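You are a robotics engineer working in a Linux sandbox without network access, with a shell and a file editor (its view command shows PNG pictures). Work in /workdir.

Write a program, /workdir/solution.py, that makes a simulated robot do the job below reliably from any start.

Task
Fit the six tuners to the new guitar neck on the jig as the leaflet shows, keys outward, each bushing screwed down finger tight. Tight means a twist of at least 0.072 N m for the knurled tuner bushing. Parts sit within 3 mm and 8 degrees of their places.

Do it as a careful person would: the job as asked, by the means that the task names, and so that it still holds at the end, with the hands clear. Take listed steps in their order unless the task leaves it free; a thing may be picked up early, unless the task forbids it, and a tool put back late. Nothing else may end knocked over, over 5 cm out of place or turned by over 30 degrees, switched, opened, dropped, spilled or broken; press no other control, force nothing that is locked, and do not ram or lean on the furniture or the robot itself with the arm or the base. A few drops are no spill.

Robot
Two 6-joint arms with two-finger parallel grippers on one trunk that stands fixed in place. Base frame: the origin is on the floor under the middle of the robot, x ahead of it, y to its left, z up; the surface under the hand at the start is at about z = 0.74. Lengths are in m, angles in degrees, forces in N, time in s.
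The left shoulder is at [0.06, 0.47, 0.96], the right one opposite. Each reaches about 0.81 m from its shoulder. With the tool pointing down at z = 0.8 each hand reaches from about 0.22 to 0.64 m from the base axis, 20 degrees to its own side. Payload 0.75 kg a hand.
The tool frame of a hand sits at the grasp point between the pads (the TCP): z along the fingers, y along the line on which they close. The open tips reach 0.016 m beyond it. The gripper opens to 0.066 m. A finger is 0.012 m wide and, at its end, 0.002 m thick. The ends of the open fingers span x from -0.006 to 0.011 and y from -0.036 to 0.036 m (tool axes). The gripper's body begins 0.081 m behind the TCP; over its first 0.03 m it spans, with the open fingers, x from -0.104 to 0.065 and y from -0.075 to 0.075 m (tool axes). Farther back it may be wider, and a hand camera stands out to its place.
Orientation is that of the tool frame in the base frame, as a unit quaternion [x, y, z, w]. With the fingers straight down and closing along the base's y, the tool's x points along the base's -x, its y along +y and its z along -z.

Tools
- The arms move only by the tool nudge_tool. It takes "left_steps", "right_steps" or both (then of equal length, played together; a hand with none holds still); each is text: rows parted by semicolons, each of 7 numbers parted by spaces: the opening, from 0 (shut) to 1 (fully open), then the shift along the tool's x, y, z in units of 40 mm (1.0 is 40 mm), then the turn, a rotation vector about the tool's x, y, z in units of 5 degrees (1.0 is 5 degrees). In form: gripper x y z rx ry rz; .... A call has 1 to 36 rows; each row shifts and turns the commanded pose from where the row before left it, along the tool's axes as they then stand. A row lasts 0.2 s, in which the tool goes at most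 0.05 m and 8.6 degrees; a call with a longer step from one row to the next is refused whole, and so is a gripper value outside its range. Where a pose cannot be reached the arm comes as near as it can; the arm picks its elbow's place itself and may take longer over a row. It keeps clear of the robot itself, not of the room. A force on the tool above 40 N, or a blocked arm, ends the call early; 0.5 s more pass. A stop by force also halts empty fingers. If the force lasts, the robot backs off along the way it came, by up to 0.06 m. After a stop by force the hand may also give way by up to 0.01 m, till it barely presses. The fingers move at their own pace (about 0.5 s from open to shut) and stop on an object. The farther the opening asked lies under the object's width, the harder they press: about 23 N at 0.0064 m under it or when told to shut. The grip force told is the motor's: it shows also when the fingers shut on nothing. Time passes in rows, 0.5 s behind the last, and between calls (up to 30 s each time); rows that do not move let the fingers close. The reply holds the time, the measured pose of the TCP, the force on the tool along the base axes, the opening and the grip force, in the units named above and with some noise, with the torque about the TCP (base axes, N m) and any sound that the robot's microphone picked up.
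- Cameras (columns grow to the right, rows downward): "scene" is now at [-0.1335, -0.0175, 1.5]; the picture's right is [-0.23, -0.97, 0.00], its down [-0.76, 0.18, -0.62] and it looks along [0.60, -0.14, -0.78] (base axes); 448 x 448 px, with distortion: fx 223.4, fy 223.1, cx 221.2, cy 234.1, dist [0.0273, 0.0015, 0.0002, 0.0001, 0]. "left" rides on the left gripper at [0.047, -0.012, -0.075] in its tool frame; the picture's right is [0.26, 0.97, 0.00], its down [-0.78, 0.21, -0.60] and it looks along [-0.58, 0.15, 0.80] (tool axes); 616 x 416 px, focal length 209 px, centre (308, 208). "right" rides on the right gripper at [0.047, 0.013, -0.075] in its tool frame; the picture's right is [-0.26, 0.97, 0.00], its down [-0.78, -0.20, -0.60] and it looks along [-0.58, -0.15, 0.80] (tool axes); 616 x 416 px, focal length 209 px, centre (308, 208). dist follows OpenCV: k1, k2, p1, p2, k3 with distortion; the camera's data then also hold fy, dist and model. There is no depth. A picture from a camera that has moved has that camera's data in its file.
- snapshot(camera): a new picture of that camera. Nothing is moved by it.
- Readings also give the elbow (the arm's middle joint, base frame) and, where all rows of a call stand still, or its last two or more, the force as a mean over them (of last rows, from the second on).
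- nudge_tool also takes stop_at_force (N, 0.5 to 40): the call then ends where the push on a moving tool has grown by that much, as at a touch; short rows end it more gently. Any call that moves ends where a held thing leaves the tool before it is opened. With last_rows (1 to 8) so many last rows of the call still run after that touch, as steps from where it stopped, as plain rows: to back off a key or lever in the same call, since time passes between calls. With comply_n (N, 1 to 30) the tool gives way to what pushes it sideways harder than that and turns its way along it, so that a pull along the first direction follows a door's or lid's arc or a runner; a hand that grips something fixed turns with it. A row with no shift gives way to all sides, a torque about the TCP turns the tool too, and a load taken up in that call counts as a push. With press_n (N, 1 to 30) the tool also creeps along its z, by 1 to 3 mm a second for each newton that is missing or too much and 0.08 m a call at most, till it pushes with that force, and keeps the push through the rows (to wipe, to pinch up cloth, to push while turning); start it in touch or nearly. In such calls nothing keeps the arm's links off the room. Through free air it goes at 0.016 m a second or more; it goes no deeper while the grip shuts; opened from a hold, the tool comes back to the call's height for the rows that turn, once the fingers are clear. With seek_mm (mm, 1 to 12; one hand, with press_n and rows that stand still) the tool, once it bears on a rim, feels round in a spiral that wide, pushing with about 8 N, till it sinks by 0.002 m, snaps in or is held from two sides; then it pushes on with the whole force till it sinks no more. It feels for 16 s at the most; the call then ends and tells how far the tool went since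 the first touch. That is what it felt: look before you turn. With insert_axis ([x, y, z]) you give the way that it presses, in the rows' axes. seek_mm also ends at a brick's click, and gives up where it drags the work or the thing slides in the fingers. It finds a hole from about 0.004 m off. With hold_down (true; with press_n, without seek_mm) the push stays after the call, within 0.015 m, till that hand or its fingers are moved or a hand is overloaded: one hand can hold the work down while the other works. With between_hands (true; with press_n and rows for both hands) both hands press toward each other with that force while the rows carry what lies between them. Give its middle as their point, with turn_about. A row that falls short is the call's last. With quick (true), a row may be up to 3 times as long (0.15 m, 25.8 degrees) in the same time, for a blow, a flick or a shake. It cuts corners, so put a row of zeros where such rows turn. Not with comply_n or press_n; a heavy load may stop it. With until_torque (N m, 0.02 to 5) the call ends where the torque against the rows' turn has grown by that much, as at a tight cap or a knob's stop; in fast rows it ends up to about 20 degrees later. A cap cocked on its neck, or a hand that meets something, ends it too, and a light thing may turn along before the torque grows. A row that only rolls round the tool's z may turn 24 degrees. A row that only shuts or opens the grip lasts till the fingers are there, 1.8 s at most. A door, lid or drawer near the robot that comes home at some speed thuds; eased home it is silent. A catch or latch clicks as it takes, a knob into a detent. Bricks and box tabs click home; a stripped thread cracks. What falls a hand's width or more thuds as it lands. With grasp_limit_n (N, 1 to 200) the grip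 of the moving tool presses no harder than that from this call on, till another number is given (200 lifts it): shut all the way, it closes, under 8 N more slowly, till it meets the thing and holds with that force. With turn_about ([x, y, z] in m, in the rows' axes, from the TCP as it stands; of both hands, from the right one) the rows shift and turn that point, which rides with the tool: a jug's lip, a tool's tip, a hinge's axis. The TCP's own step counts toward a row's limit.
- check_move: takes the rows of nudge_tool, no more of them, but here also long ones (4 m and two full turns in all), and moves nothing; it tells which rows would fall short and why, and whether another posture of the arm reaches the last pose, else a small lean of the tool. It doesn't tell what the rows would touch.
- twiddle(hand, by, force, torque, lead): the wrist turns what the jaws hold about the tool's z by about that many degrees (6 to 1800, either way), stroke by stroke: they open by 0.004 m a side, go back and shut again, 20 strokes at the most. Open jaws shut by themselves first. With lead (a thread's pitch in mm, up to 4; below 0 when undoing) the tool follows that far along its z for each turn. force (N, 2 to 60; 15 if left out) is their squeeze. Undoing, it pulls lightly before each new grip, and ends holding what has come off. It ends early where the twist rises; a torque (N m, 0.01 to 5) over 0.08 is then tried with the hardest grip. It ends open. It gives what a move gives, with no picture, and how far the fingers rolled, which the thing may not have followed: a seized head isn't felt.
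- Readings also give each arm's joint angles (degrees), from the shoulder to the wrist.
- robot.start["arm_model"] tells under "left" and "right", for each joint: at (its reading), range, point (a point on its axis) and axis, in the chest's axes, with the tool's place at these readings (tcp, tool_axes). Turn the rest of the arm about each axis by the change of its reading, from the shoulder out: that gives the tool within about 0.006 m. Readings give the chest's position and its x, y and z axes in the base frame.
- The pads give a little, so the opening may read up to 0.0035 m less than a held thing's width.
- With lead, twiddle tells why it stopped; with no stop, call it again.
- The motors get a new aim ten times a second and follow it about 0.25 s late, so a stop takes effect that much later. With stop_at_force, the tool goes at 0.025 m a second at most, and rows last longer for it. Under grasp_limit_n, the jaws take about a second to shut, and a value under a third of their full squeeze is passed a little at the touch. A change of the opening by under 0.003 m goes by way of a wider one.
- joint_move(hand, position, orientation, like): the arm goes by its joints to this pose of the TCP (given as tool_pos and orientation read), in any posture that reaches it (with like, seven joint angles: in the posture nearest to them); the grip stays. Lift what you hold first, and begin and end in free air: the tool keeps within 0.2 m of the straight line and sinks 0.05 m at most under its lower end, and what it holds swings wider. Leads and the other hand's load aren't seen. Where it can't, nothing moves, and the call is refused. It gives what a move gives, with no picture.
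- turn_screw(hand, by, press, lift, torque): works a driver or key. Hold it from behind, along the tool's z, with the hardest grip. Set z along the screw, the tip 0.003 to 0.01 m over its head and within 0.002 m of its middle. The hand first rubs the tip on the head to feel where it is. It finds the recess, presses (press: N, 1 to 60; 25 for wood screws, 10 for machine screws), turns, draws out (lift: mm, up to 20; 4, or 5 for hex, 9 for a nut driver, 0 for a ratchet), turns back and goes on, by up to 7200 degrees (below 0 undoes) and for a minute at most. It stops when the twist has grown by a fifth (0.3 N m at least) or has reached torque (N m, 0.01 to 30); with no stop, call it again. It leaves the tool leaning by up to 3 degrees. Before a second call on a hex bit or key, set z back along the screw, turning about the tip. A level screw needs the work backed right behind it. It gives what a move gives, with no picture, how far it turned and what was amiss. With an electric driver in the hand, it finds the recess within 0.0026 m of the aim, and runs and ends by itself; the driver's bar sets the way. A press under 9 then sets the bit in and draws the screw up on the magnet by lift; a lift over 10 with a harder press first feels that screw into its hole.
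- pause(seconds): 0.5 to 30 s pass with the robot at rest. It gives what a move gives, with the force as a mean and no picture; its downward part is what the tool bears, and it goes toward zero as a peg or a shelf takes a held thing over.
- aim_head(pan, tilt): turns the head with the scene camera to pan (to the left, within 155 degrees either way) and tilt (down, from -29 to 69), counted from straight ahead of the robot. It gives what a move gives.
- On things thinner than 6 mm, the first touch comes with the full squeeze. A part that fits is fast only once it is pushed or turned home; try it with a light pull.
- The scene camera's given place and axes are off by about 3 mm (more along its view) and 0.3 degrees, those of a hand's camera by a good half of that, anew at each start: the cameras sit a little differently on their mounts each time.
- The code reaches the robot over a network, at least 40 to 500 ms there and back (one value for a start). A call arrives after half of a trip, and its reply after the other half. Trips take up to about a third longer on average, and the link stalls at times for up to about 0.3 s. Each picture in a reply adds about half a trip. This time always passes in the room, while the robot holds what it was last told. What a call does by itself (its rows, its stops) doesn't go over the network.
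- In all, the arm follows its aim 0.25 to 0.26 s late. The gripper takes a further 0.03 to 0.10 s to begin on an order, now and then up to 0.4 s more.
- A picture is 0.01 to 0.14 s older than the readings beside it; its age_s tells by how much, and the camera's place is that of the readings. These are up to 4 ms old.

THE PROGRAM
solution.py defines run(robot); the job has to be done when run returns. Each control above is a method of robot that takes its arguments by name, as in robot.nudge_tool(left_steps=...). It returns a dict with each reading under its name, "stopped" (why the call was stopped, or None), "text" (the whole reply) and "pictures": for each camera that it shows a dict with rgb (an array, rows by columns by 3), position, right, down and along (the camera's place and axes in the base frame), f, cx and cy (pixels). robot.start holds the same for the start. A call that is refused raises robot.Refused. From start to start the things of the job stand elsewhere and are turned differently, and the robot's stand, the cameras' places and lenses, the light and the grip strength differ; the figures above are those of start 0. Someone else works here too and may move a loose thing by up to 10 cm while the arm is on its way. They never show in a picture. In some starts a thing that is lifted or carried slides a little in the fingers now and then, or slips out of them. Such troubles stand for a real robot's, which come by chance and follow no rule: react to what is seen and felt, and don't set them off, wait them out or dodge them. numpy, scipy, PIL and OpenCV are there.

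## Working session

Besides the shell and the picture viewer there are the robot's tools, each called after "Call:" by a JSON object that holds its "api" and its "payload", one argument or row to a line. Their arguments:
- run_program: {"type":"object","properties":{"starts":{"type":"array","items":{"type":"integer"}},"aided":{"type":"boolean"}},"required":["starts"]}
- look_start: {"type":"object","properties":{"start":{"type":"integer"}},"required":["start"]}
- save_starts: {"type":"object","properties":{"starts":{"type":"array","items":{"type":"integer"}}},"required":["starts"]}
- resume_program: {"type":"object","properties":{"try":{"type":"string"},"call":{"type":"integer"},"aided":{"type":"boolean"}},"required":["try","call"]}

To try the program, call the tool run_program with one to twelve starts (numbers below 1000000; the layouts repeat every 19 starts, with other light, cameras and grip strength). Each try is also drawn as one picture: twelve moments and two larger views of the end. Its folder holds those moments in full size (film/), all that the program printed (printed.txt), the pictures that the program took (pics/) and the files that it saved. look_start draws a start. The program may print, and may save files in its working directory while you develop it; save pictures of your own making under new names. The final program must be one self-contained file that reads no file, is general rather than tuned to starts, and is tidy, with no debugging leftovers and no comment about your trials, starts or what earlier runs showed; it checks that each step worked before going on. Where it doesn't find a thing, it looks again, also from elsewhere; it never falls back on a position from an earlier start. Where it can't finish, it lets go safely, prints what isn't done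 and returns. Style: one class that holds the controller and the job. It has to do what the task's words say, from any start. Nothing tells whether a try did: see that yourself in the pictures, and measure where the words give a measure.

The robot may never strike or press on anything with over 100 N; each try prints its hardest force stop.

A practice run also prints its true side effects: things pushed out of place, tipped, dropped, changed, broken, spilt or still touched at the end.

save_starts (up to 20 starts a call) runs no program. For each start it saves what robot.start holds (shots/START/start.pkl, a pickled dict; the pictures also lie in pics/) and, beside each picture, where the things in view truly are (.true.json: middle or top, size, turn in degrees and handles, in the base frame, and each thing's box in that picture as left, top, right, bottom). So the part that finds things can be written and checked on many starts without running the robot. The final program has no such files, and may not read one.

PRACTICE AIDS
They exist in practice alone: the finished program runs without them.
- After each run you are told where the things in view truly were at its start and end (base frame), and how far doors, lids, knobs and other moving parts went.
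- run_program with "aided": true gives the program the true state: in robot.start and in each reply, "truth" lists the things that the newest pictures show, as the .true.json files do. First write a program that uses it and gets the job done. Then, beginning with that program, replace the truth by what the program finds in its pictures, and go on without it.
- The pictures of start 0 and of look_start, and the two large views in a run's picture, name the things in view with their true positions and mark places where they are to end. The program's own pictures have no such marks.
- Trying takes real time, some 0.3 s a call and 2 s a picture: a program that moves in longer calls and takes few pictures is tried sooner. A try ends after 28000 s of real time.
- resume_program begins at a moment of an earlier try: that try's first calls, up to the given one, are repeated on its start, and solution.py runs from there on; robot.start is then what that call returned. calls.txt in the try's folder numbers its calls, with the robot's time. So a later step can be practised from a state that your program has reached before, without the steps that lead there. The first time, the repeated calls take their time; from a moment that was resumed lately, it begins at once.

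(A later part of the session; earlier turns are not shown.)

```bash
cd /workdir; cat tools/lg.sh; cat dev/harness.py
```

```text
#!/bin/bash
# lg.sh run from to [extra grep -v]
awk -v a=$2 -v b=$3 '$1>=a && $1<=b' /workdir/runs/$1/log.txt | grep -v "arrive\|look \|park\| grip \|rest_part\|^ \[\|forget\|no way\| release\| sink ${4:+\|$4}" | sed 's/  */ /g' | cut -c1-170
import os, pickle, time, traceback, copy
np.set_printoptions(precision=2, suppress=True, linewidth=200)
KIND={'machine head tuner':'tuner','knurled tuner bushing':'bushing','tuner jig':'jig','tuner board':'board','new guitar neck':'neck'}
def tpose(t):
    k=KIND[t['name']]; R=about(2,(t['yaw']+90)*DEG); c=np.array(t['centre'],float)
    if k=='tuner': return frame(R,c-R@[.0135,0,0]+[0,0,t['foot_top_z'][0]-c[2]])
    return frame(R,[c[0],c[1],t['foot_top_z'][0]])
def fmt(s): return '(%s | %s)'%(' '.join('%.1f'%(x/MM) for x in s[:3]),' '.join('%.1f'%(x/DEG) for x in s[3:]))
def brief(a):
    if isinstance(a,Record) and hasattr(a,'kind'): return '%s@%s/%.0f'%(a.kind,np.round(a.pose[:3,3]/MM).astype(int),tilt(a.pose)/DEG)
    if isinstance(a,np.ndarray) and a.shape==(4,4): return '%s/%.0f'%(np.round(a[:3,3]/MM).astype(int),180-tilt(a)/DEG)
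    if isinstance(a,np.ndarray) and a.shape==(3,): return str(np.round(a/MM,1))
    if isinstance(a,np.ndarray) and a.size>50: return 'map'
    if isinstance(a,Record) and hasattr(a,'legs'): return 'leg(%s n%d c%.1f %s)'%(a.hand,a.legs,a.cost,brief(a.tool))
    if isinstance(a,Record) and hasattr(a,'image'): return 'view%d'%a.number
    if isinstance(a,(float,np.floating)): return '%.4g'%a
    if isinstance(a,(tuple,list)): return '['+' '.join(map(brief,a[:6]))+']'
    return str(a)[:60]
T0=time.time()
class Spy:
    def __init__(s,robot,dev): s.r=robot; s.dev=dev; s.start=robot.start; s.Refused=robot.Refused
    def __getattr__(s,name):
        def f(**k):
            d=s.dev; d.calls+=1; r=getattr(s.r,name)(**k)
            if 'truth' in r: d.truth=r['truth']
            if 't' in r: d.t=r['t']
            if name!='snapshot':
                h='left' if 'left_steps' in k or k.get('hand')=='left' else 'right'
                extra=[l for l in r['text'].split('\n') if not l.startswith(('left','right','chest','t:','head'))]
                extra=[l for l in extra if not l.startswith('stops so')]
                if r['stopped'] or extra: d.note('  !',name,*(extra or [r['stopped']]))
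                d.replies.append((d.calls,name,k,{a:b for a,b in r.items() if a not in('pictures','truth','text')}))
            return r
        return f
class Dev(TunerFitter):
    TRACE=()
    def __init__(s,robot):
        s.calls=0; s.t=0; s.views=[]; s.replies=[]; s.truth=robot.start.get('truth'); s.depth=0; s.npic=0; s.folder=os.getcwd()
        s.logf=open('log.txt','w'); ck=globals().get('RESUME')
        if ck and 't' in robot.start and robot.start['t']>1:
            s.robot,s.reply=Spy(robot,s),robot.start; s.restore('/workdir/runs/'+(ck if isinstance(ck,str) else ck(robot.start['t'],int(s.folder.split('start')[-1].split('_')[0])))+'.pkl')
        else: super().__init__(Spy(robot,s))
    def note(s,*a): print('%4d %4.0f %4.0f'%(s.calls,s.t,time.time()-T0),' '*s.depth,*a,file=s.logf,flush=True)
    def snapshot(s,camera):
        v=super().snapshot(camera); s.npic+=1; v.number=s.npic; s.flush(); s.last=v; return v
    def flush(s):
        v=getattr(s,'last',None)
        if v is not None:
            s.views.append(dict(number=v.number,camera=v.camera,pose=v.pose,tool=getattr(v,'tool',None),focal=v.focal,centre=v.centre,call=s.calls,
                width=s.reply.get(v.camera+'_width'),joints=getattr(v,'joints',None),truth=getattr(v,'truth',None),**getattr(v,'then',{})))
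        s.last=None
    def mark(s,v):
        v.truth=s.truth; v.then=dict(marks={n:s.pose(n) for n in s.origins},parts=[(p.kind,s.place_of(p),p.seat) for p in s.parts],agreement=dict(getattr(v,'agreement',{})),
                    held=[i for i,p in enumerate(s.parts) if any(a.held is p for a in s.arms.values())])
    def order(s,control,**k):
        if getattr(s,'last',None) is not None and not hasattr(s.last,'then'): s.mark(s.last)
        return super().order(control,**k)
    def look(s,camera):
        t=time.process_time(); v=super().look(camera); s.note('look',v.number,camera,' '.join('%s%.2f'%(n[0],a) for n,a in v.agreement.items()),'%.1fs'%(time.process_time()-t)); return v
    def checkpoint(s,tag):
        D={k:v for k,v in vars(s).items() if k not in('robot','logf','views','replies','last','folder','npic','reply','search','last_stroke')}
        pickle.dump(D,open('ck_%s.pkl'%tag,'wb')); s.note('CHECKPOINT',tag,'call',s.calls)
    def complain(s,e):
        if not isinstance(e,Mishap): s.note('CRASH',traceback.format_exc())
        s.note('COMPLAIN',e); super().complain(e)
    def attempt(s,step):
        r=super().attempt(step); s.checkpoint(str(s.calls)); s.finish(); return r
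    def restore(s,path):
        vars(s).update(pickle.load(open(path,'rb'))); s.depth=0; s.forget(s.pose('board')[:3,3])
    def finish(s):
        if getattr(s,'last',None) is not None and not hasattr(s.last,'then'): s.mark(s.last)
        s.flush(); pickle.dump(dict(views=s.views,replies=s.replies),open('views.pkl','wb'))
    def true_part(s,kind,near):
        c=[t for t in s.truth or [] if KIND.get(t['name'])==kind]
        return min(c,key=lambda t:distance(t['centre'],near)) if c else None
    def tr(s,part):
        t=s.true_part(part.kind,carry(s.place_of(part),MIDDLE[part.kind])); return '%s yaw %s tilt %s z %s'%(t['centre'],t['yaw'],t['tilt'],t['foot_top_z']) if t else '-'
    def tn(s):
        t=[t for t in s.truth or [] if t['name']=='new guitar neck']; return '%s yaw %s tilt %s z %s'%(t[0]['centre'],t[0]['yaw'],t[0]['tilt'],t[0]['foot_top_z']) if t else '-'
def traced(name):
    inner=getattr(TunerFitter,name)
    def f(s,*a,**k):
        quiet=name in('arrive','sight','measure_grip','route','grip','recognise','rest_part','seated','watch_neck','stroke','stroke_arc')
        t0=time.process_time()
        if not quiet: s.note(name,*map(brief,a))
        s.depth+=1
        try: r=inner(s,*a,**k)
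        except Mishap as e:
            if not hasattr(e,'told'): e.told=1; s.note('MISHAP',name,e)
            raise
        finally: s.depth-=1
        if quiet:
            more=''
            if name=='measure_grip': g=s.arms[a[0]].held; more='pinch %s axis %s'%(brief(carry(g.grip,PINCH_POINT[g.kind])),g.grip[:3,2].round(3)*100)
            if name=='grip': more='width %.1f force %.1f'%(s.reply[a[0]+'_width']/MM,s.reply[a[0]+'_finger_force'])
            if name=='seated': more='fit %.2f '%s.last_seated[1]+fmt(step_to(s.seat_pose(a[0].kind,a[0].seat),s.last_seated[0]))+' truth '+s.tr(a[0])
            if name=='watch_neck': more=str((s.neck_errors(s.neck_seat()).ravel()/MM).round(1))+' hold '+fmt(step_to(frame(leaning(90*DEG,0),NECK_BALANCE),inverse(s.arms['right'].held.grip)))+' '+s.tn()
            if name=='arrive': a=a[:2]
            if name=='stroke':
                rp,b,e=s.last_stroke; h=a[0]; t=s.true_part('bushing',e[:3,3]); more='deg %.0f tq %.2f w %.1f/%.0f start %s end %s yaw %s z %s'%(r[0]/DEG,r[1],rp[h+'_width']/MM,rp[h+'_finger_force'],brief(b[:3,3]-a[1][0][:3,3]),brief(e[:3,3]-a[1][-1][:3,3]),t and t['yaw'],t and t['foot_top_z'][0]); a=a[:1]
            if name=='sight': more=brief(a[1].pose)+' truth '+s.tr(a[1])
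            if name=='stroke_arc': more='%d deg, lean %.0f'%(ARC_STEP/DEG*(len(r[1])-1),180-tilt(r[1][0])/DEG); a=()
            if name=='route': more='%.1fs'%(time.process_time()-t0)
            if name!='rest_part': s.note(name,*map(brief,a),'->',brief(r) if name!='stroke' else '',more)
        return r
    setattr(Dev,name,f)
for _n in 'arrive sight measure_grip route grip pick release park inspect recognise rest_part seated fit_one insert set_down put_aside lose forget lay_neck screw_down sink watch_neck stroke take_neck carry_neck align_neck sink_neck check_neck find_neck return_neck stroke_arc uncover_pockets get_bearings inspect_work'.split():
    if hasattr(TunerFitter,_n): traced(_n)
def run(robot):
    d=Dev(robot)
    try: experiment(d)
    except Exception: d.note(traceback.format_exc()); print(traceback.format_exc()[-400:])
    finally: d.finish()
```

```bash
cd /workdir; cat src/d_sense.py src/e_move.py
```

```text
# ---------------------------------------------------------------- the robot and its job

class Mishap(Exception):
    """A step that went wrong."""


class Defeat(Exception):
    """One mishap too many."""


SLOTS = dict(left=slice(0, 52), right=slice(52, 104), jig=slice(104, 110), board=slice(110, 116), neck=slice(116, 122))
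GOOD_FIT, PART_FIT, FINGER_FIT = 0.42, 0.47, 0.75
SEAT_FIT = dict(tuner=0.47, post=0.38, head=0.47)
SURE_FIT = dict(tuner=0.53, bushing=0.68)
NEAR = (5, 3, 2, 2)
EASY_ROUTE, REGRASP, SLANT = 3.0, 1.5, 0.7
ARC_STEP, SQUEEZE = 7 * DEG, 32
USUAL_PLACES = dict(board=(0.45, 0.2, TABLE), jig=(0.55, -0.2, TABLE), neck=(0.4, 0.1, TABLE + NECK_REST * MM))
FIRST_LOOKS = (("right", "jig", (-70, 130), 0.36, 0), ("right", "jig", (0, 215), 0.2, 50), ("right", "neck", (0, -230), 0.26, -30),
               ("right", "board", (-70, -100), 0.24, 70), ("left", "board", (0, -60), 0.38, 0), ("left", "jig", (0, 215), 0.24, -50),
               ("left", "board", (90, -10), 0.26, 0), ("left", "board", (0, 90), 0.26, 60), ("left", "board", (-100, 20), 0.26, 0),
               ("left", "board", (-30, -90), 0.26, -70))
FIRST_SPREAD = np.diag(np.r_[ARM_SPREAD, ARM_SPREAD, [0] * 18] ** 2)


class TunerFitter:
    def __init__(self, robot):
        self.robot, self.reply = robot, robot.start
        self.generator = np.random.default_rng(0)
        self.state, self.spread = np.zeros(len(FIRST_SPREAD)), FIRST_SPREAD.copy()
        self.surfaces = {name: surface_points(SHAPES[name], self.generator) for name in LANDMARKS}
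        self.origins, self.parts, self.arms, self.stand, self.search = {}, [], {}, None, None
        self.oriented = self.neck_laid = self.inspected = False
        self.setbacks, self.patience = 0, 40
        for hand in HANDS:
            joints = read_joints(self.reply, hand)
            mount = inverse(forward(hand, joints)[0]) @ make_view(self.reply["pictures"][hand]).pose
            self.arms[hand] = Record(mount=mount, anchor=joints, aim=joints, bias=np.zeros(6), sure=False, arrivals=0,
                                     opening=FULL_OPENING, held=None, parked=False, watching=False)

    # ------------------------------------------------------------ where things truly are

    def joints(self, hand):
        return read_joints(self.reply, hand)

    def tool_at(self, hand, joints):
        """The true pose of a tool at these readings, and its step per error of the arm."""
        errors = self.state[SLOTS[hand]].copy()
        errors[LOCAL_TERMS] *= nearness(joints, self.arms[hand].anchor)
        true, step, rates = error_model(hand, joints, errors)
        return stepped(forward(hand, true)[0], step), rates

    def tool(self, hand):
        return self.tool_at(hand, self.joints(hand))[0]

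    def readings_for(self, hand, tool):
        """The joint readings at which a tool truly has this pose."""
        joints = backward(hand, tool)
        if np.isnan(joints).any():
            joints = backward(hand, shifted(tool, -0.03 * unit(tool[:3, 3] - SHOULDER[hand])))
        for _ in range(5):
            if not np.isfinite(joints).all():
                break
            joints = joints + np.linalg.solve(jacobian(hand, joints), step_to(self.tool_at(hand, joints)[0], tool))
        return joints

    def pose(self, name):
        return stepped(self.origins[name], self.state[SLOTS[name]])

    def expect(self, name, pose, spread):
        """Forgets where a landmark was and takes it to be at a pose, within a covariance."""
        slot = SLOTS[name]
        self.origins[name], self.state[slot] = pose, 0
        self.spread[slot], self.spread[:, slot] = 0, 0
        self.doubt(name, spread)

    def doubt(self, name, spread):
        """Allows for a landmark having moved."""
        self.spread[SLOTS[name], SLOTS[name]] += spread

    def jostle(self, shift):
        """Allows for the jig having been pushed a little, with all that lies on it."""
        pivot, steps = carry(self.pose("jig"), [0, 0.2, 0]), np.zeros((len(self.state), 6))
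        for name in ("jig", "neck")[:1 + self.neck_laid]:
            steps[SLOTS[name]] = lever(self.pose(name)[:3, 3] - pivot)
        self.spread += steps @ np.diag([shift, shift, 0, 0, 0, shift / 0.35]) ** 2 @ steps.T

    # ------------------------------------------------------------ looking

    def look(self, camera):
        """Takes a picture and learns from it where the camera and the landmarks are."""
        view = self.snapshot(camera)
        self.register(view)
        return view

    def snapshot(self, camera):
        view = make_view(self.robot.snapshot(camera=camera)["pictures"][camera])
        view.camera = camera
        if camera in HANDS:
            view.joints = backward(camera, view.pose @ inverse(self.arms[camera].mount))
            view.fingers, view.held = finger_shape(self.reply[camera + "_width"]), self.arms[camera].held
            self.locate(view)
            paint(view.hidden, view, view.fingers.blocks, view.tool, 1, grow=4)
        for hand in HANDS:
            if hand != camera:
                paint(view.hidden, view, *arm_blocks(hand, self.tool(hand), self.joints(hand)), 1, grow=4)
        return view

    def locate(self, view):
        """Sets a view's pose from the present estimate, with its steps per term of the estimate."""
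        view.steps, view.mount_steps = np.zeros((2, 6, len(self.state)))
        if view.camera == "scene":
            return
        slot = SLOTS[view.camera]
        view.tool, rates = self.tool_at(view.camera, view.joints)
        view.pose = view.tool @ stepped(self.arms[view.camera].mount, self.state[slot][MOUNT_TERMS])
        view.mount_steps[:, slot][:, MOUNT_TERMS] = np.kron(np.eye(2), view.tool[:3, :3])
        view.steps[:, slot] = lever(view.pose[:3, 3] - view.tool[:3, 3]) @ rates
        view.steps += view.mount_steps

    def landmark_steps(self, view, name):
        """How a landmark steps against a camera, about that camera, per term of the estimate."""
        steps = -view.steps
        steps[:, SLOTS[name]] += lever(view.pose[:3, 3] - self.pose(name)[:3, 3])
        return steps

    def cover(self, view, name):
        """The pixels in which other things hide a landmark."""
        hidden = view.hidden.copy()
        for part in self.parts:
            paint(hidden, view, SHAPES[self.bare(part)].blocks, self.place_of(part), 1, grow=2)
        if name != "neck" and "neck" in self.origins:
            paint(hidden, view, SHAPES["neck"].blocks, self.pose("neck"), 1, grow=3)
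        return hidden

    def register(self, view):
        """Updates the estimate from the fingers and the landmarks in a view."""
        self.drift(view.camera, view.joints)
        view.agreement = {}
        if not view.held:
            fit, *estimate = max((self.track(view, "fingers", self.state, reaches) for reaches in (NEAR, (14, 9, *NEAR))), key=FIRST)
            view.agreement["fingers"] = fit
            if fit > FINGER_FIT:
                self.state, self.spread = estimate
        for name in sorted(self.origins, key=lambda name: -self.showing(view, name)):
            if self.showing(view, name) > 0.03:
                self.register_landmark(view, name)
        self.locate(view)

    def register_landmark(self, view, name):
        """Fits the estimate to a landmark; if it is not where expected, allows for its having moved."""
        state, spread = self.state, self.spread.copy()
        view.cover = self.cover(view, name)
        best = self.track(view, name, self.match(view, name) if self.blur(view, name) > 2.5 else state)
        if best[0] is not None and best[0] < 0.65 and not (name == "jig" and self.pockets_covered()):
            if name == "neck" and self.neck_laid:
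                self.jostle(8 * MM)
            else:
                self.doubt(name, sliding(8, 1.5))
            again = self.track(view, name, self.match(view, name))
            if again[0] is not None and again[0] > best[0] + 0.1:
                best = again
        if best[0] is not None:
            view.agreement[name] = best[0]
        self.state, self.spread = best[1:] if view.agreement.get(name, 0) > GOOD_FIT else (state, spread)

    def track(self, view, name, guess, reaches=NEAR):
        """How well the edges of a landmark or the fingers can be fitted, and the estimate that follows."""
        before, self.state = self.state, guess
        for reach in reaches:
            self.locate(view)
            if name == "fingers":
                body, pose, hidden, steps = view.fingers, view.tool, 0 * view.hidden, -view.mount_steps
            else:
                body, pose, hidden, steps = SHAPES[name], self.pose(name), view.cover, self.landmark_steps(view, name)
            eye = view.pose[:3, 3]
            found = find_edges(view, outline(body, carry(inverse(pose), eye)), pose, reach, hidden)
            rows = edge_rows(found, eye)
            weighted = rows.T * edge_weights(found, reach)
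            information = weighted @ rows
            gain = self.spread @ steps.T @ inverse(np.eye(6) + information @ steps @ self.spread @ steps.T)
            self.state = before + gain @ (weighted @ found.misses + information @ steps @ (self.state - before))
        after, self.state = self.state, before
        spread = self.spread - gain @ information @ steps @ self.spread
        return agreement(found) if len(found.misses) >= 20 else None, after, (spread + spread.T) / 2

    def match(self, view, name):
        """An estimate, within its doubt, that lays a landmark on its colours and its edges."""
        self.locate(view)
        pose, eye, steps = self.pose(name), view.pose[:3, 3], self.landmark_steps(view, name)
        edges = outline(SHAPES[name], carry(inverse(pose), eye))
        surface, stuff = self.surfaces[name]
        points = carry(pose, np.vstack([edges.points, surface]))
        kinds = np.r_[edge_directions(view, edges, pose), 8 + stuff]
        pixels = project(view, points)
        chosen = np.flatnonzero((abs(pixels - view.centre) < view.centre + 20).all(1))
        chosen = self.generator.permutation(chosen)[:600]
        doubt = steps @ self.spread @ steps.T + 1e-12 * np.eye(6)
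        step = hunt([(view, self.maps(view), kinds[chosen], points[chosen])], eye, doubt, self.generator)
        return self.state + self.spread @ steps.T @ np.linalg.solve(doubt, step)

    def drift(self, hand, joints):
        """Lets the local part of an arm's errors fade as the arm leaves the posture of its last picture."""
        kept = nearness(joints, self.arms[hand].anchor)
        terms = np.arange(len(self.state))[SLOTS[hand]][LOCAL_TERMS]
        self.state[terms] *= kept
        self.spread[terms] *= kept
        self.spread[:, terms] *= kept
        self.spread[terms, terms] += (1.02 - kept ** 2) * ARM_SPREAD[LOCAL_TERMS] ** 2
        self.arms[hand].anchor = joints

    def showing(self, view, name):
        """The share of a landmark's edges that lie in a view."""
        self.locate(view)
        return shows(view, project(view, carry(self.pose(name), SHAPES[name].points))).mean()

    def blur(self, view, name):
        """By how many pixels a landmark may lie off its expected place in a view."""
        self.locate(view)
        points = carry(self.pose(name), self.generator.permutation(SHAPES[name].points))
        arms = points[shows(view, project(view, points))] - view.pose[:3, 3]
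        steps = self.landmark_steps(view, name)
        spread = steps @ self.spread @ steps.T
        angles = [np.trace(lever(arm)[:3] @ spread @ lever(arm)[:3].T) / (arm @ arm) for arm in arms[:12]]
        return view.focal * np.sqrt(np.mean(angles)) if angles else 0

    def grey(self, view):
        """The tones of the bare table in a view."""
        pixels = project(view, lattice(np.arange(0.28, 0.7, 0.008), np.arange(-0.5, 0.5, 0.008), [TABLE]))
        shades = tones(sample(view.image, np.vstack([view.centre, pixels[shows(view, pixels)]])[None])[0])
        middle = np.array([0, 0, np.median(shades[:, 2])])
        for width in (0.2, 0.12, 0.08, 0.06):
            weights = np.exp(-0.5 * (((shades - middle) / (width, width, 0.5)) ** 2).sum(1)) + 1e-9
            middle = weights @ shades / weights.sum()
        return middle

    def maps(self, view):
        """A view's maps of edges in eight directions, followed by those of the materials."""
        if not hasattr(view, "maps"):
            view.maps = np.vstack([2 * edge_maps(view), likeness(view, self.grey(view))])
        return view.maps

    def seek_landmark(self, view, name, guess, shift, twist):
        """Searches a scene view widely for a landmark that lies level."""
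        surface, stuff = self.surfaces[name]
        points = carry(guess, surface)
        pivot, spread = points.mean(0), np.diag([*shift, 0, 0, 0, twist]) ** 2
        step = hunt([(view, self.maps(view), 8 + stuff, points)], pivot, spread, self.generator)
        self.expect(name, shifted(swung(guess, step[3:], pivot), step[:3]), sliding(12, 3))
        view.cover = view.hidden
        self.state = self.track(view, name, self.match(view, name))[1]
        self.expect(name, self.pose(name), sliding(8, 0.8))

    def overview(self):
        """A picture from the head's camera with the arms out of the way; after mishaps, from a new angle."""
        for hand in HANDS:
            self.park(hand)
        if self.setbacks > 1:
            self.order("aim_head", pan=self.generator.uniform(-25, 0), tilt=self.generator.uniform(48, 58))
        return self.snapshot("scene")

    # ------------------------------------------------------------ moving

    def order(self, control, **arguments):
        try:
            self.reply = getattr(self.robot, control)(**arguments)
        except self.robot.Refused as refusal:
            raise Mishap(f"the robot refused a move: {refusal}") from refusal
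        return self.reply

    def play(self, hand, commands, opening=None, **options):
        """Moves the fingers, then the arm through commanded postures; tells whether it came to their end."""
        arm = self.arms[hand]
        if opening is not None and opening != arm.opening:
            arm.opening, commands = opening, [arm.aim, *commands]
        poses = np.array([forward(hand, joints)[0] for joints in [arm.aim, *commands]])
        rows = [" ".join(f"{value:.6f}" for value in (arm.opening / FULL_OPENING, *step[:3, 3] / ROW_SHIFT,
                                                      *turn_vector(step[:3, :3]) / ROW_TURN))
                for step in inverse(poses[:-1]) @ poses[1:]]
        for first in range(0, len(rows), MOST_ROWS):
            reply = self.order("nudge_tool", **{hand + "_steps": ";".join(rows[first:first + MOST_ROWS])}, **options)
            if reply["stopped"] or "short" in reply["text"]:
                self.lose_aim(hand)
                return False
        arm.aim = commands[-1]
        return True

    def lose_aim(self, hand):
        """Guesses the command after a call that has changed it in its own way."""
        arm, joints = self.arms[hand], self.joints(hand)
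        arm.aim, arm.sure = joints - slack(hand, joints)[0] - arm.bias, False

    def command(self, hand, joints):
        """Commands a posture by a joint move, which is more exact than rows and makes the command known."""
        if not np.isfinite(joints).all():
            raise Mishap("a pose is out of reach")
        pose = forward(hand, joints)[0]
        self.order("joint_move", hand=hand, position=pose[:3, 3].tolist(), orientation=quaternion(pose[:3, :3]).tolist(),
                   like=np.insert(joints * JOINT_SIGNS[hand] / DEG, 2, 0).tolist())
        self.arms[hand].aim, self.arms[hand].sure = joints, True
        if self.reply["stopped"]:
            self.lose_aim(hand)

    def jump(self, hand, joints):
        self.command(hand, joints - slack(hand, joints)[0] - self.arms[hand].bias)

    def follow(self, hand, postures, **options):
        """Moves through postures, commanding beyond each by what sag and friction take away."""
        if not np.isfinite(postures).all():
            raise Mishap("a pose is out of reach")
        arm, last, commands = self.arms[hand], self.joints(hand), []
        sag, friction = slack(hand, last)
        lead = (arm.aim - last + sag + arm.bias) / friction
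        for joints in postures:
            lead = np.clip(lead + (joints - last) / (0.05 * DEG), -1, 1)
            sag, friction = slack(hand, joints)
            commands += in_rows(hand, (commands or [arm.aim])[-1], joints - sag - arm.bias + lead * friction)
            last = joints
        return self.play(hand, commands, **options)

    def line(self, hand, start, goal, pace):
        """The postures along a straight line between two tool poses, a pace apart."""
        step = step_to(start, goal)
        count = int(max(np.linalg.norm(step[:3]) / pace, np.linalg.norm(step[3:]) / (6 * DEG))) + 1
        return [self.readings_for(hand, stepped(start, step * (k + 1) / count)) for k in range(count)]

    def glide(self, hand, goal, pace=20 * MM, **options):
        return self.follow(hand, self.line(hand, self.tool(hand), goal, pace), **options)

    def rise(self, hand, height):
        tool = self.tool(hand)
        return self.glide(hand, shifted(tool, height * upward(tool)))

    def grip(self, hand, opening, **options):
        """Moves the fingers alone and waits for them."""
        return self.play(hand, [self.arms[hand].aim], min(opening, FULL_OPENING), **options)

    def arrive(self, hand, goal, via=None, **options):
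        """Comes down on a pose with every joint running against its friction, and learns from the miss."""
        arm, joints = self.arms[hand], self.readings_for(hand, goal)
        way = self.readings_for(hand, shifted(goal, 7 * MM * upward(goal))) - joints
        sag, friction = slack(hand, joints)
        way, lead = np.copysign(np.maximum(abs(way), 0.2 * DEG), way), np.copysign(friction, way)
        if via is None:
            self.jump(hand, joints + way + lead)
        else:
            self.follow(hand, via + [joints + way], **options)
        self.jump(hand, joints - lead)
        miss = self.tool(hand)[:3, 3] - goal[:3, 3]
        arm.arrivals += 1
        gain = max(0.9 / arm.arrivals, 0.4) * arm.sure
        arm.bias[:3] += np.clip(gain * np.linalg.solve(jacobian(hand, joints)[:3, :3], miss), -0.6 * DEG, 0.6 * DEG)
        arm.bias = np.clip(arm.bias, -1.5 * DEG, 1.5 * DEG)
        return miss

    def settle(self, hand, goal, tolerance):
        """Arrives at a pose again and again, till it is met closely enough."""
        for attempt in range(5):
            if np.linalg.norm(self.arrive(hand, goal) * (1, 1, 0.4)) < tolerance * (1 + attempt / 4):
                break

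    def sink(self, hand, depth):
        """Lowers the command from where the tool is, so that it presses lightly on what it meets."""
        tool = self.tool(hand)
        lower = self.readings_for(hand, shifted(tool, -depth * upward(tool)))
        self.command(hand, self.arms[hand].aim + lower - self.joints(hand))

    def lowest(self, hand, tool):
        """The height of the lowest point of a hand and of what it holds."""
        held, corners = self.arms[hand].held, [GRIPPERS[hand].corners, finger_shape(self.arms[hand].opening).corners]
        if held:
            corners.append(carry(held.grip, SHAPES[held.kind].corners))
        return carry(tool, np.vstack(corners))[:, 2].min()

    def aloft(self, hand, tool):
        """A tool pose raised, if need be, above everything on the table."""
        return shifted(tool, max(SAFE_HEIGHT - self.lowest(hand, tool), 0) * UP)

    def travel(self, hand, goal, opening=None):
        """Goes up, across and down to a tool pose; the other arm makes way first."""
        other = HANDS[hand == "left"]
        if not self.arms[other].parked and not self.arms[other].watching:
            self.park(other)
        self.arms[hand].parked, self.arms[hand].watching, self.arms[hand].arrivals = False, False, 0
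        self.cross(hand, goal, opening)

    def cross(self, hand, goal, opening=None):
        held = self.arms[hand].held
        for _ in range(3):
            if not self.arms[hand].sure:
                self.glide(hand, self.aloft(hand, self.tool(hand)))
                self.jump(hand, self.joints(hand))
            start = self.tool(hand)
            up, over = self.aloft(hand, start), self.aloft(hand, goal)
            postures = self.line(hand, start, up, 30 * MM)
            for joints in in_rows(hand, postures[-1], self.readings_for(hand, over), 0.85):
                tool = self.tool_at(hand, joints)[0]
                lift = max(SAFE_HEIGHT - self.lowest(hand, tool), 0) / distance(tool[:2, 3], SHOULDER[hand][:2])
                postures.append(joints - [0, lift, 0, 0, 0, 0])
            if self.follow(hand, postures + self.line(hand, over, goal, 20 * MM), opening=opening):
                return
            if held:
                self.check_hold(hand)
        raise Mishap("the way is blocked")

    def park(self, hand):
        self.cross(hand, frame(leaning(0, 0), SHOULDER[hand] + PARKING))
        self.arms[hand].parked, self.arms[hand].watching = True, False

    def holds(self, hand):
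        return self.reply[hand + "_width"] > 0.4 * PINCH_WIDTH[self.arms[hand].held.kind]

    def check_hold(self, hand):
        if not self.holds(hand):
            raise Mishap(f"the {self.arms[hand].held.kind} has slipped out")
```

```bash
cd /workdir; cat src/f_parts.py src/g_plan.py
```

```text
    # ------------------------------------------------------------ the small parts

    def place_of(self, part):
        """Where a part is now, be it loose, held or fitted."""
        for hand, arm in self.arms.items():
            if arm.held is part:
                return self.tool(hand) @ part.grip
        return part.pose if part.seat is None else self.seat_pose(part.kind, part.seat)

    def seat_pose(self, kind, seat):
        """Where a tuner or a bushing belongs."""
        x, y = POCKETS[seat]
        return self.pose("jig") @ frame(about(2, np.pi * (x < 0)), np.array([x, y, JIG_TOP + SEAT_HEIGHT[kind]]) * MM)

    def neck_seat(self):
        return self.pose("jig") @ frame(origin=np.array([0, POCKETS[0][1], NECK_REST]) * MM)

    def pockets_covered(self):
        return distance(self.pose("neck")[:2, 3], self.neck_seat()[:2, 3]) < 0.085

    def bare(self, part):
        """The name of the shape that shows of a part: once it is fitted, the neck hides some of it."""
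        if part.seat is None or not self.pockets_covered():
            return part.kind
        return "post" if part.kind == "tuner" else "head"

    def screen(self, view, point, part=None):
        """Marks the pixels in which the fingers, or parts other than one, may hide what lies at a point."""
        view.cover, eye = view.hidden.copy(), view.pose[:3, 3]
        for other in self.parts:
            if other is not part and distance(self.place_of(other)[:3, 3], eye) < distance(point, eye) + 0.02:
                paint(view.cover, view, SHAPES[self.bare(other)].blocks, self.place_of(other), 1, grow=1)

    def clue(self, view, kind, pose):
        """A view with its maps, and the directions and places of the edges that a part shows in it."""
        edges = outline(SHAPES[kind], carry(inverse(pose), view.pose[:3, 3]))
        return view, self.maps(view), edge_directions(view, edges, pose), carry(pose, edges.points)

    def match_part(self, views, kind, pose, spread, starts=2):
        """The pose of a part, within a covariance, that fits some views best, and its fit."""
        step = hunt([self.clue(view, kind, pose) for view in views], pose[:3, 3], spread, self.generator)
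        return max((fit_shape(views, SHAPES[kind], pose, spread, reaches, start)
                    for start, reaches in ((step, (3, 2, 2)), (0 * step, (5, 3, 2, 2)))[:starts]), key=SECOND)

    def range_part(self, views, kind, pose, eye, floor):
        """Slides a pose along the sight line from an eye to where it rests on the floor and suits the views."""
        shifts = np.arange(-30, 31)[:, None] * MM * unit(carry(pose, SHAPES[kind].corners.mean(0)) - eye)
        scores = -0.012 * np.minimum(abs(clearance(kind, shifted(pose, shifts), floor)), 12 * MM) / MM
        for view, maps, ways, points in (self.clue(view, kind, pose) for view in views):
            scores += maps[ways, pixel_indices(view, frame(origin=shifts), points)].mean(1)
        return shifted(pose, shifts[scores.argmax()])

    def rest_part(self, views, kind, pose, floor):
        """Fits a part that rests on something near a pose, standing flat if it can; gives its pose and its fit."""
        options = [(pose, looseness((2, 2, 2), (4, 4, 4)), 0)]
        if len(views) == 1:
            options.append((pose, looseness((1.5, 1.5, 1), (1, 1, 1)), 0.05))
        if askew(pose) < 22 * DEG:
            options.append((levelled(kind, pose, floor), looseness((2.5, 2.5, 0.5), (0.3, 0.3, 5)), 0.06 if len(views) > 1 else 0.09))
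        results = []
        for start, spread, bonus in options:
            pose, fit = self.match_part(views, kind, start, spread)
            if len(views) > 1:
                fit = np.mean([fit_shape([view], SHAPES[kind], pose, looseness([0.6] * 3, [0.5] * 3), (2, 2, 2))[1] for view in views])
            results.append((pose, fit + bonus - misplacement(kind, pose, floor)))
        return max(results, key=SECOND)

    def recognise(self, views, kind, point):
        """The pose of a part near a point that explains some views best, and its fit."""
        floor, tries = self.terrain(parts=False), []
        point = np.r_[point[:2], floor[cells(point + np.c_[ring(12 * MM), np.zeros(16)])].mean() + 9 * MM]
        for view in views:
            for pose in guesses(view, kind, point, 6):
                pose = self.range_part(views, kind, pose, view.pose[:3, 3], floor)
                pose, fit = self.match_part(views, kind, pose, looseness((2, 2, 2), (6, 6, 6)), 1)
                tries.append((pose, fit - misplacement(kind, pose, floor)))
        return max((self.rest_part(views, kind, pose, floor) for pose, _ in sorted(tries, key=lambda result: -result[1])[:3]),
                   key=SECOND)

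    def measure_grip(self, hand, view, doubt):
        """Measures how a part sits in the fingers, which hold its axis between them."""
        part = self.arms[hand].held
        pinch, axis = carry(part.grip, PINCH_POINT[part.kind]), part.grip[:3, 2]
        flat = unit(axis * (1, 0, 1))
        grip = shifted(swung(part.grip, np.cross(axis, flat), pinch), (0, -pinch[1], 0))
        pose = view.tool @ grip
        axes = view.tool[:3, :3] @ np.c_[np.cross((0, 1, 0), flat), (0, 1, 0), flat]
        spread = looseness((doubt, 0.25, doubt), (1, 2.5 * doubt, 2.5 * doubt), axes, pose[:3, :3] @ PINCH_POINT[part.kind])
        view.cover = np.zeros_like(view.hidden)
        paint(view.cover, view, view.fingers.blocks, view.tool, 1, grow=1)
        pose, fit = self.match_part([view], part.kind, pose, spread)
        if fit > PART_FIT:
            part.grip = inverse(view.tool) @ pose
        return fit

    # ------------------------------------------------------------ planning

    def things(self):
        """The shapes and poses of the landmarks and of the parts."""
        return [(SHAPES[name], self.pose(name)) for name in LANDMARKS] + [(SHAPES[part.kind], self.place_of(part)) for part in self.parts]

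    def terrain(self, without=None, parts=True):
        """A map of the heights of all that stands on the table, a millimetre to a cell."""
        things = [(SHAPES[name], self.pose(name)) for name in LANDMARKS] + [(SHAPES["stand"], self.stand)]
        things += [(SHAPES[part.kind], self.place_of(part)) for part in self.parts if parts and part is not without]
        things.append((SHAPES["leaflet"], self.pose("jig")))
        heights = np.full(MAP_SIZE, TABLE, np.float32)
        for corners in sorted((carry(pose, item.corners) for body, pose in things for item in body.blocks),
                              key=lambda corners: corners[:, 2].max()):
            cv2.fillConvexPoly(heights, cv2.convexHull(np.stack(cells(corners)[::-1], 1)), float(corners[:, 2].max()))
        return cv2.dilate(heights, np.ones((4, 4)))

    def rough_readings(self, hand, tools):
        errors = self.state[SLOTS[hand]]
        return backward(hand, shifted(tools, -errors[FRAME_TERMS][:3])) - errors[:6]

    def strain(self, hand, tools):
        """How awkward tool poses are for an arm; endless where it cannot take them."""
        costs = np.full(tools.shape[:-2], np.inf)
        lean = np.pi - tilt(tools)
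        likely = lean < 62 * DEG
        joints = self.rough_readings(hand, tools[likely])
        room = np.minimum(leeway(joints), leeway(self.rough_readings(hand, shifted(tools[likely], 0.05 * UP))))
        awkward = (0.5 * (lean[likely] / (45 * DEG)) ** 2 + np.exp(-room / (4 * DEG))
                   + 2 * np.exp(-(joints[:, 2] - 37 * DEG) / (10 * DEG)) + 0.15 * (joints[:, 5] / np.pi * 2) ** 2
                   + 0.5 * np.maximum(tools[likely][:, 2, 0], 0) + 4 * tools[likely][:, 2, 1] ** 2)
        costs[likely] = np.where((room > 0) & (abs(tools[likely][:, 2, 1]) < 0.45), awkward, np.inf)
        return costs

    def tightness(self, hand, tools, opening, terrain):
        """How near tool poses bring a hand to the terrain; endless where it would touch."""
        points, margins = hand_points(hand, opening)
        costs = np.zeros(len(tools))
        for first in range(0, len(tools), 200):
            places = carry(tools[first:first + 200], points)
            gaps = (places[..., 2] - terrain[cells(places)] - margins).min(1)
            costs[first:first + 200] = np.where(gaps > -0.3 * MM, 0.7 * np.exp(-abs(gaps) / (3 * MM)), np.inf)
        return costs

    def ease(self, kind, pose, grasps, terrain=None):
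        """For each hand and grasp, the cost of its best turn at a part's pose, and which turn that is."""
        tools = pose @ grasps
        costs = np.array([self.strain(hand, tools) for hand in HANDS])
        for hand, row in zip(HANDS, costs):
            able = np.isfinite(row)
            if terrain is not None and able.any():
                row[able] += self.tightness(hand, tools[able], PINCH_WIDTH[kind] + GRIP_MARGIN, terrain)
        return costs.min(2), costs.argmin(2)

    def clear_spots(self, kind, terrain):
        """Level places with room for a part: some in reach of both arms, and some in easy reach of each."""
        uneven = cv2.morphologyEx(terrain, cv2.MORPH_GRADIENT, np.ones((3, 3))) > 0.5 * MM
        spots = carry(self.pose("jig"), lattice(np.arange(-0.23, 0.1, 0.01), np.arange(0.05, 0.7, 0.01), [0]))
        spots[:, 2], room = terrain[cells(spots)], cv2.distanceTransform(np.uint8(~uneven), cv2.DIST_L2, 5)[cells(spots)] * MM
        fit = (room > STOP_ROOM[kind]) & (spots[:, 2] < TABLE + (JIG_TOP + 1) * MM)
        spots, cramp = spots[fit], 3 * np.maximum(STOP_ROOM[kind] + 20 * MM - room[fit], 0)
        reaches, chosen = np.array([distance(spots[:, :2], SHOULDER[hand][:2]) for hand in HANDS]), []
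        for scores, count in ((reaches.max(0), 4), (abs(reaches[0] - 0.43), 2), (abs(reaches[1] - 0.43), 1)):
            apart = (spot for spot in spots[np.argsort(scores + cramp)] if clear_of(spot, chosen, 0.045))
            for spot in islice(apart, count):
                chosen.append(spot)
        return chosen

    def stops(self, part, terrain):
        """Where a part can be left on the way: for each stop its pose at rest, then others from which it drops into that."""
        rests, now = [np.eye(3)], self.place_of(part) if part.pose is None else part.pose
        if tilt(now) > 60 * DEG:
            rests += [now[:3, :3]] + [about(1, 90 * DEG)] * (part.kind == "bushing")
        stops, spots = [], self.clear_spots(part.kind, terrain)
        for rest in rests:
            slants = [np.eye(3)]
            if tilt(now) > 60 * DEG and part.kind == "tuner" and rest[2, 2] == 1:
                slants += [about(axis, angle * DEG) for axis in (0, 1) for angle in (-20, 20)]
            if part.kind == "bushing" and abs(rest[2, 2]) < 0.01:
                slants += [about(1, angle * DEG) for angle in (-15, 15)]
            turns = np.arange(1 if part.kind == "bushing" and abs(rest[2, 2]) > 0.9 else 24) * 15 * DEG
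            poses = grounded(part.kind, frame(about(2, turns)[:, None] @ rest @ np.array(slants)))
            stops += [stop for spot in spots for stop in shifted(poses, spot)]
        return stops

    def route(self, part, goal, holder=None, direct=False):
        """The first leg of the easiest way to bring a part to its goal: hand, grasp, and where to set it down."""
        kind, terrain = part.kind, self.terrain(part)
        grasps = GRASPS[kind].poses
        extra = GRASPS[kind].costs + self.generator.uniform(0, 0.4 * min(self.setbacks, 3), len(grasps))
        if holder:
            own = frame(about(2, np.arange(grasps.shape[1]) * 15 * DEG)) @ inverse(part.grip)
            grasps, extra = np.vstack([grasps, own[None]]), np.r_[extra, -REGRASP / 2]
            first, turns = np.full((2, len(grasps)), np.inf), np.zeros((2, len(grasps)), int)
            first[HANDS.index(holder), -1], terrain = 0, terrain - 1.5 * MM
        else:
            first, turns = self.ease(kind, part.pose, grasps, terrain)

        def tables(stop, terrain=None):
            costs = np.array([self.ease(kind, pose, grasps, terrain)[0].ravel() for pose in stop])
            return np.minimum(costs[0], costs.min(0) + SLANT), costs[0]

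        stops, checked, extra, first = [goal[None]], {0}, np.tile(extra, 2), first.ravel()
        unseen = np.tile(UNSEEN[kind] * np.maximum(grasps[:, 0, 2, 0] - 0.1, 0), 2)
        both = [tables(stops[0], terrain) + unseen]
        if (first + both[0][0] + extra).min() > EASY_ROUTE and not direct:
            stops += self.stops(part, terrain)
            both += [tables(stop) for stop in stops[1:]]
        put, take = np.swapaxes(both, 0, 1)
        while True:
            remaining = np.r_[0, np.full(len(stops) - 1, np.inf)]
            for _ in range(4):
                onward = (put + remaining[:, None]).min(0) + extra
                remaining[1:] = (take[1:] + onward).min(1) + REGRASP
            if not np.isfinite((first + onward).min()):
                raise Mishap(f"there is no way to take a {kind} to its place")
            lead = np.argmin(first + onward)
            way = [np.argmin(put[:, lead] + remaining)]
            while way[-1] and len(way) < 5:
                way.append(np.argmin(put[:, np.argmin(take[way[-1]] + onward)] + remaining))
            if checked.issuperset(way):
                break
            for stop in set(way) - checked:
                put[stop], take[stop] = tables(stops[stop], terrain)
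                checked.add(stop)
        (side, index), stop = divmod(lead, len(grasps)), stops[way[0]]
        costs, there = np.array([self.ease(kind, pose, grasps[index:index + 1], terrain) for pose in stop])[:, :, side, 0].T
        slant = np.argmin(costs + SLANT * (np.arange(len(stop)) > 0))
        return Record(hand=HANDS[side], grasp=grasps[index, turns[side, index]], legs=len(way), rest=stop[0],
                      tool=stop[slant] @ grasps[index, int(there[slant])], cost=(first + onward).min())

    def stroke_arc(self, part):
        """The hand and the tool poses, in a bushing's seat, of the easiest clockwise stroke on it."""
        terrain, seat, choices = self.terrain(part), self.seat_pose("bushing", part.seat), []
        headings = np.arange(0, -540, -ARC_STEP / DEG) * DEG
        for lean in np.array([0, 12, 22, 30, 37, 43, 48, 53, -12, -22, -30, -37]) * DEG:
            aside = np.full(len(headings), np.clip(lean / (8 * DEG), -3.8, 3.8))
            depth = (2.4 - (5 - abs(aside)) * abs(np.sin(lean))) / np.cos(lean)
            arc = pinch("bushing", headings, lean, aside, depth)
            for hand in HANDS:
                costs = self.strain(hand, seat @ arc)
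                able = np.isfinite(costs)
                costs[able] += self.tightness(hand, seat @ arc[able], PINCH_WIDTH["bushing"] + GRIP_MARGIN, terrain)
                for steps in (24, 20, 16, 13, 11, 9, 8, 7, 6, 5, 4, 3, 2):
                    worst = np.lib.stride_tricks.sliding_window_view(costs, steps + 1).max(1)
                    choices.append((worst.min() + 10 / steps, hand, arc[worst.argmin():][:steps + 1]))
        cost, hand, arc = min(choices, key=FIRST)
        if not np.isfinite(cost):
            raise Mishap("there is no room to turn a bushing")
        return hand, arc

    def vantage(self, hands, target, reach, sight, heading):
        """The hand and the tool pose from which a point is best seen from a distance, about along a sight line."""
        headings, leans, farther = lattice(np.arange(-180, 180, 15) * DEG, np.arange(-30, 61, 10) * DEG, (1, 1.2, 1.45, 1.8)).T
        terrain, choices = np.maximum(self.terrain(), TABLE + 50 * MM), []
        for hand in hands:
            mount = self.arms[hand].mount
            spots = carry(mount, reach * farther[:, None] * unit(np.array([0, -0.55, 1])))
            tools = frame(leaning(headings, leans), target) @ frame(origin=-spots)
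            lines = unit(target - carry(tools, mount[:3, 3]))
            costs = self.strain(hand, tools) + 8 * (1 - lines @ unit(sight)) + 3 * (farther - 1) + self.arms[hand].parked
            if heading is not None:
                costs += 2 * (1 - np.cos(headings - heading))
            best = np.argsort(costs)[:400]
            costs = costs[best] + self.tightness(hand, shifted(tools[best], -10 * MM * UP), FULL_OPENING, terrain)
            choices.append((costs.min(), hand, tools[best[costs.argmin()]]))
        cost, hand, tool = min(choices, key=FIRST)
        if not np.isfinite(cost):
            raise Mishap("a place is out of sight")
        return hand, tool

    def look_at(self, target, reach, sight=-UP, hands=HANDS, heading=None):
        hand, tool = self.vantage(hands, target, reach, sight, heading)
        self.travel(hand, tool, FULL_OPENING)
        view = self.look(hand)
        self.scan(view)
        return view
```

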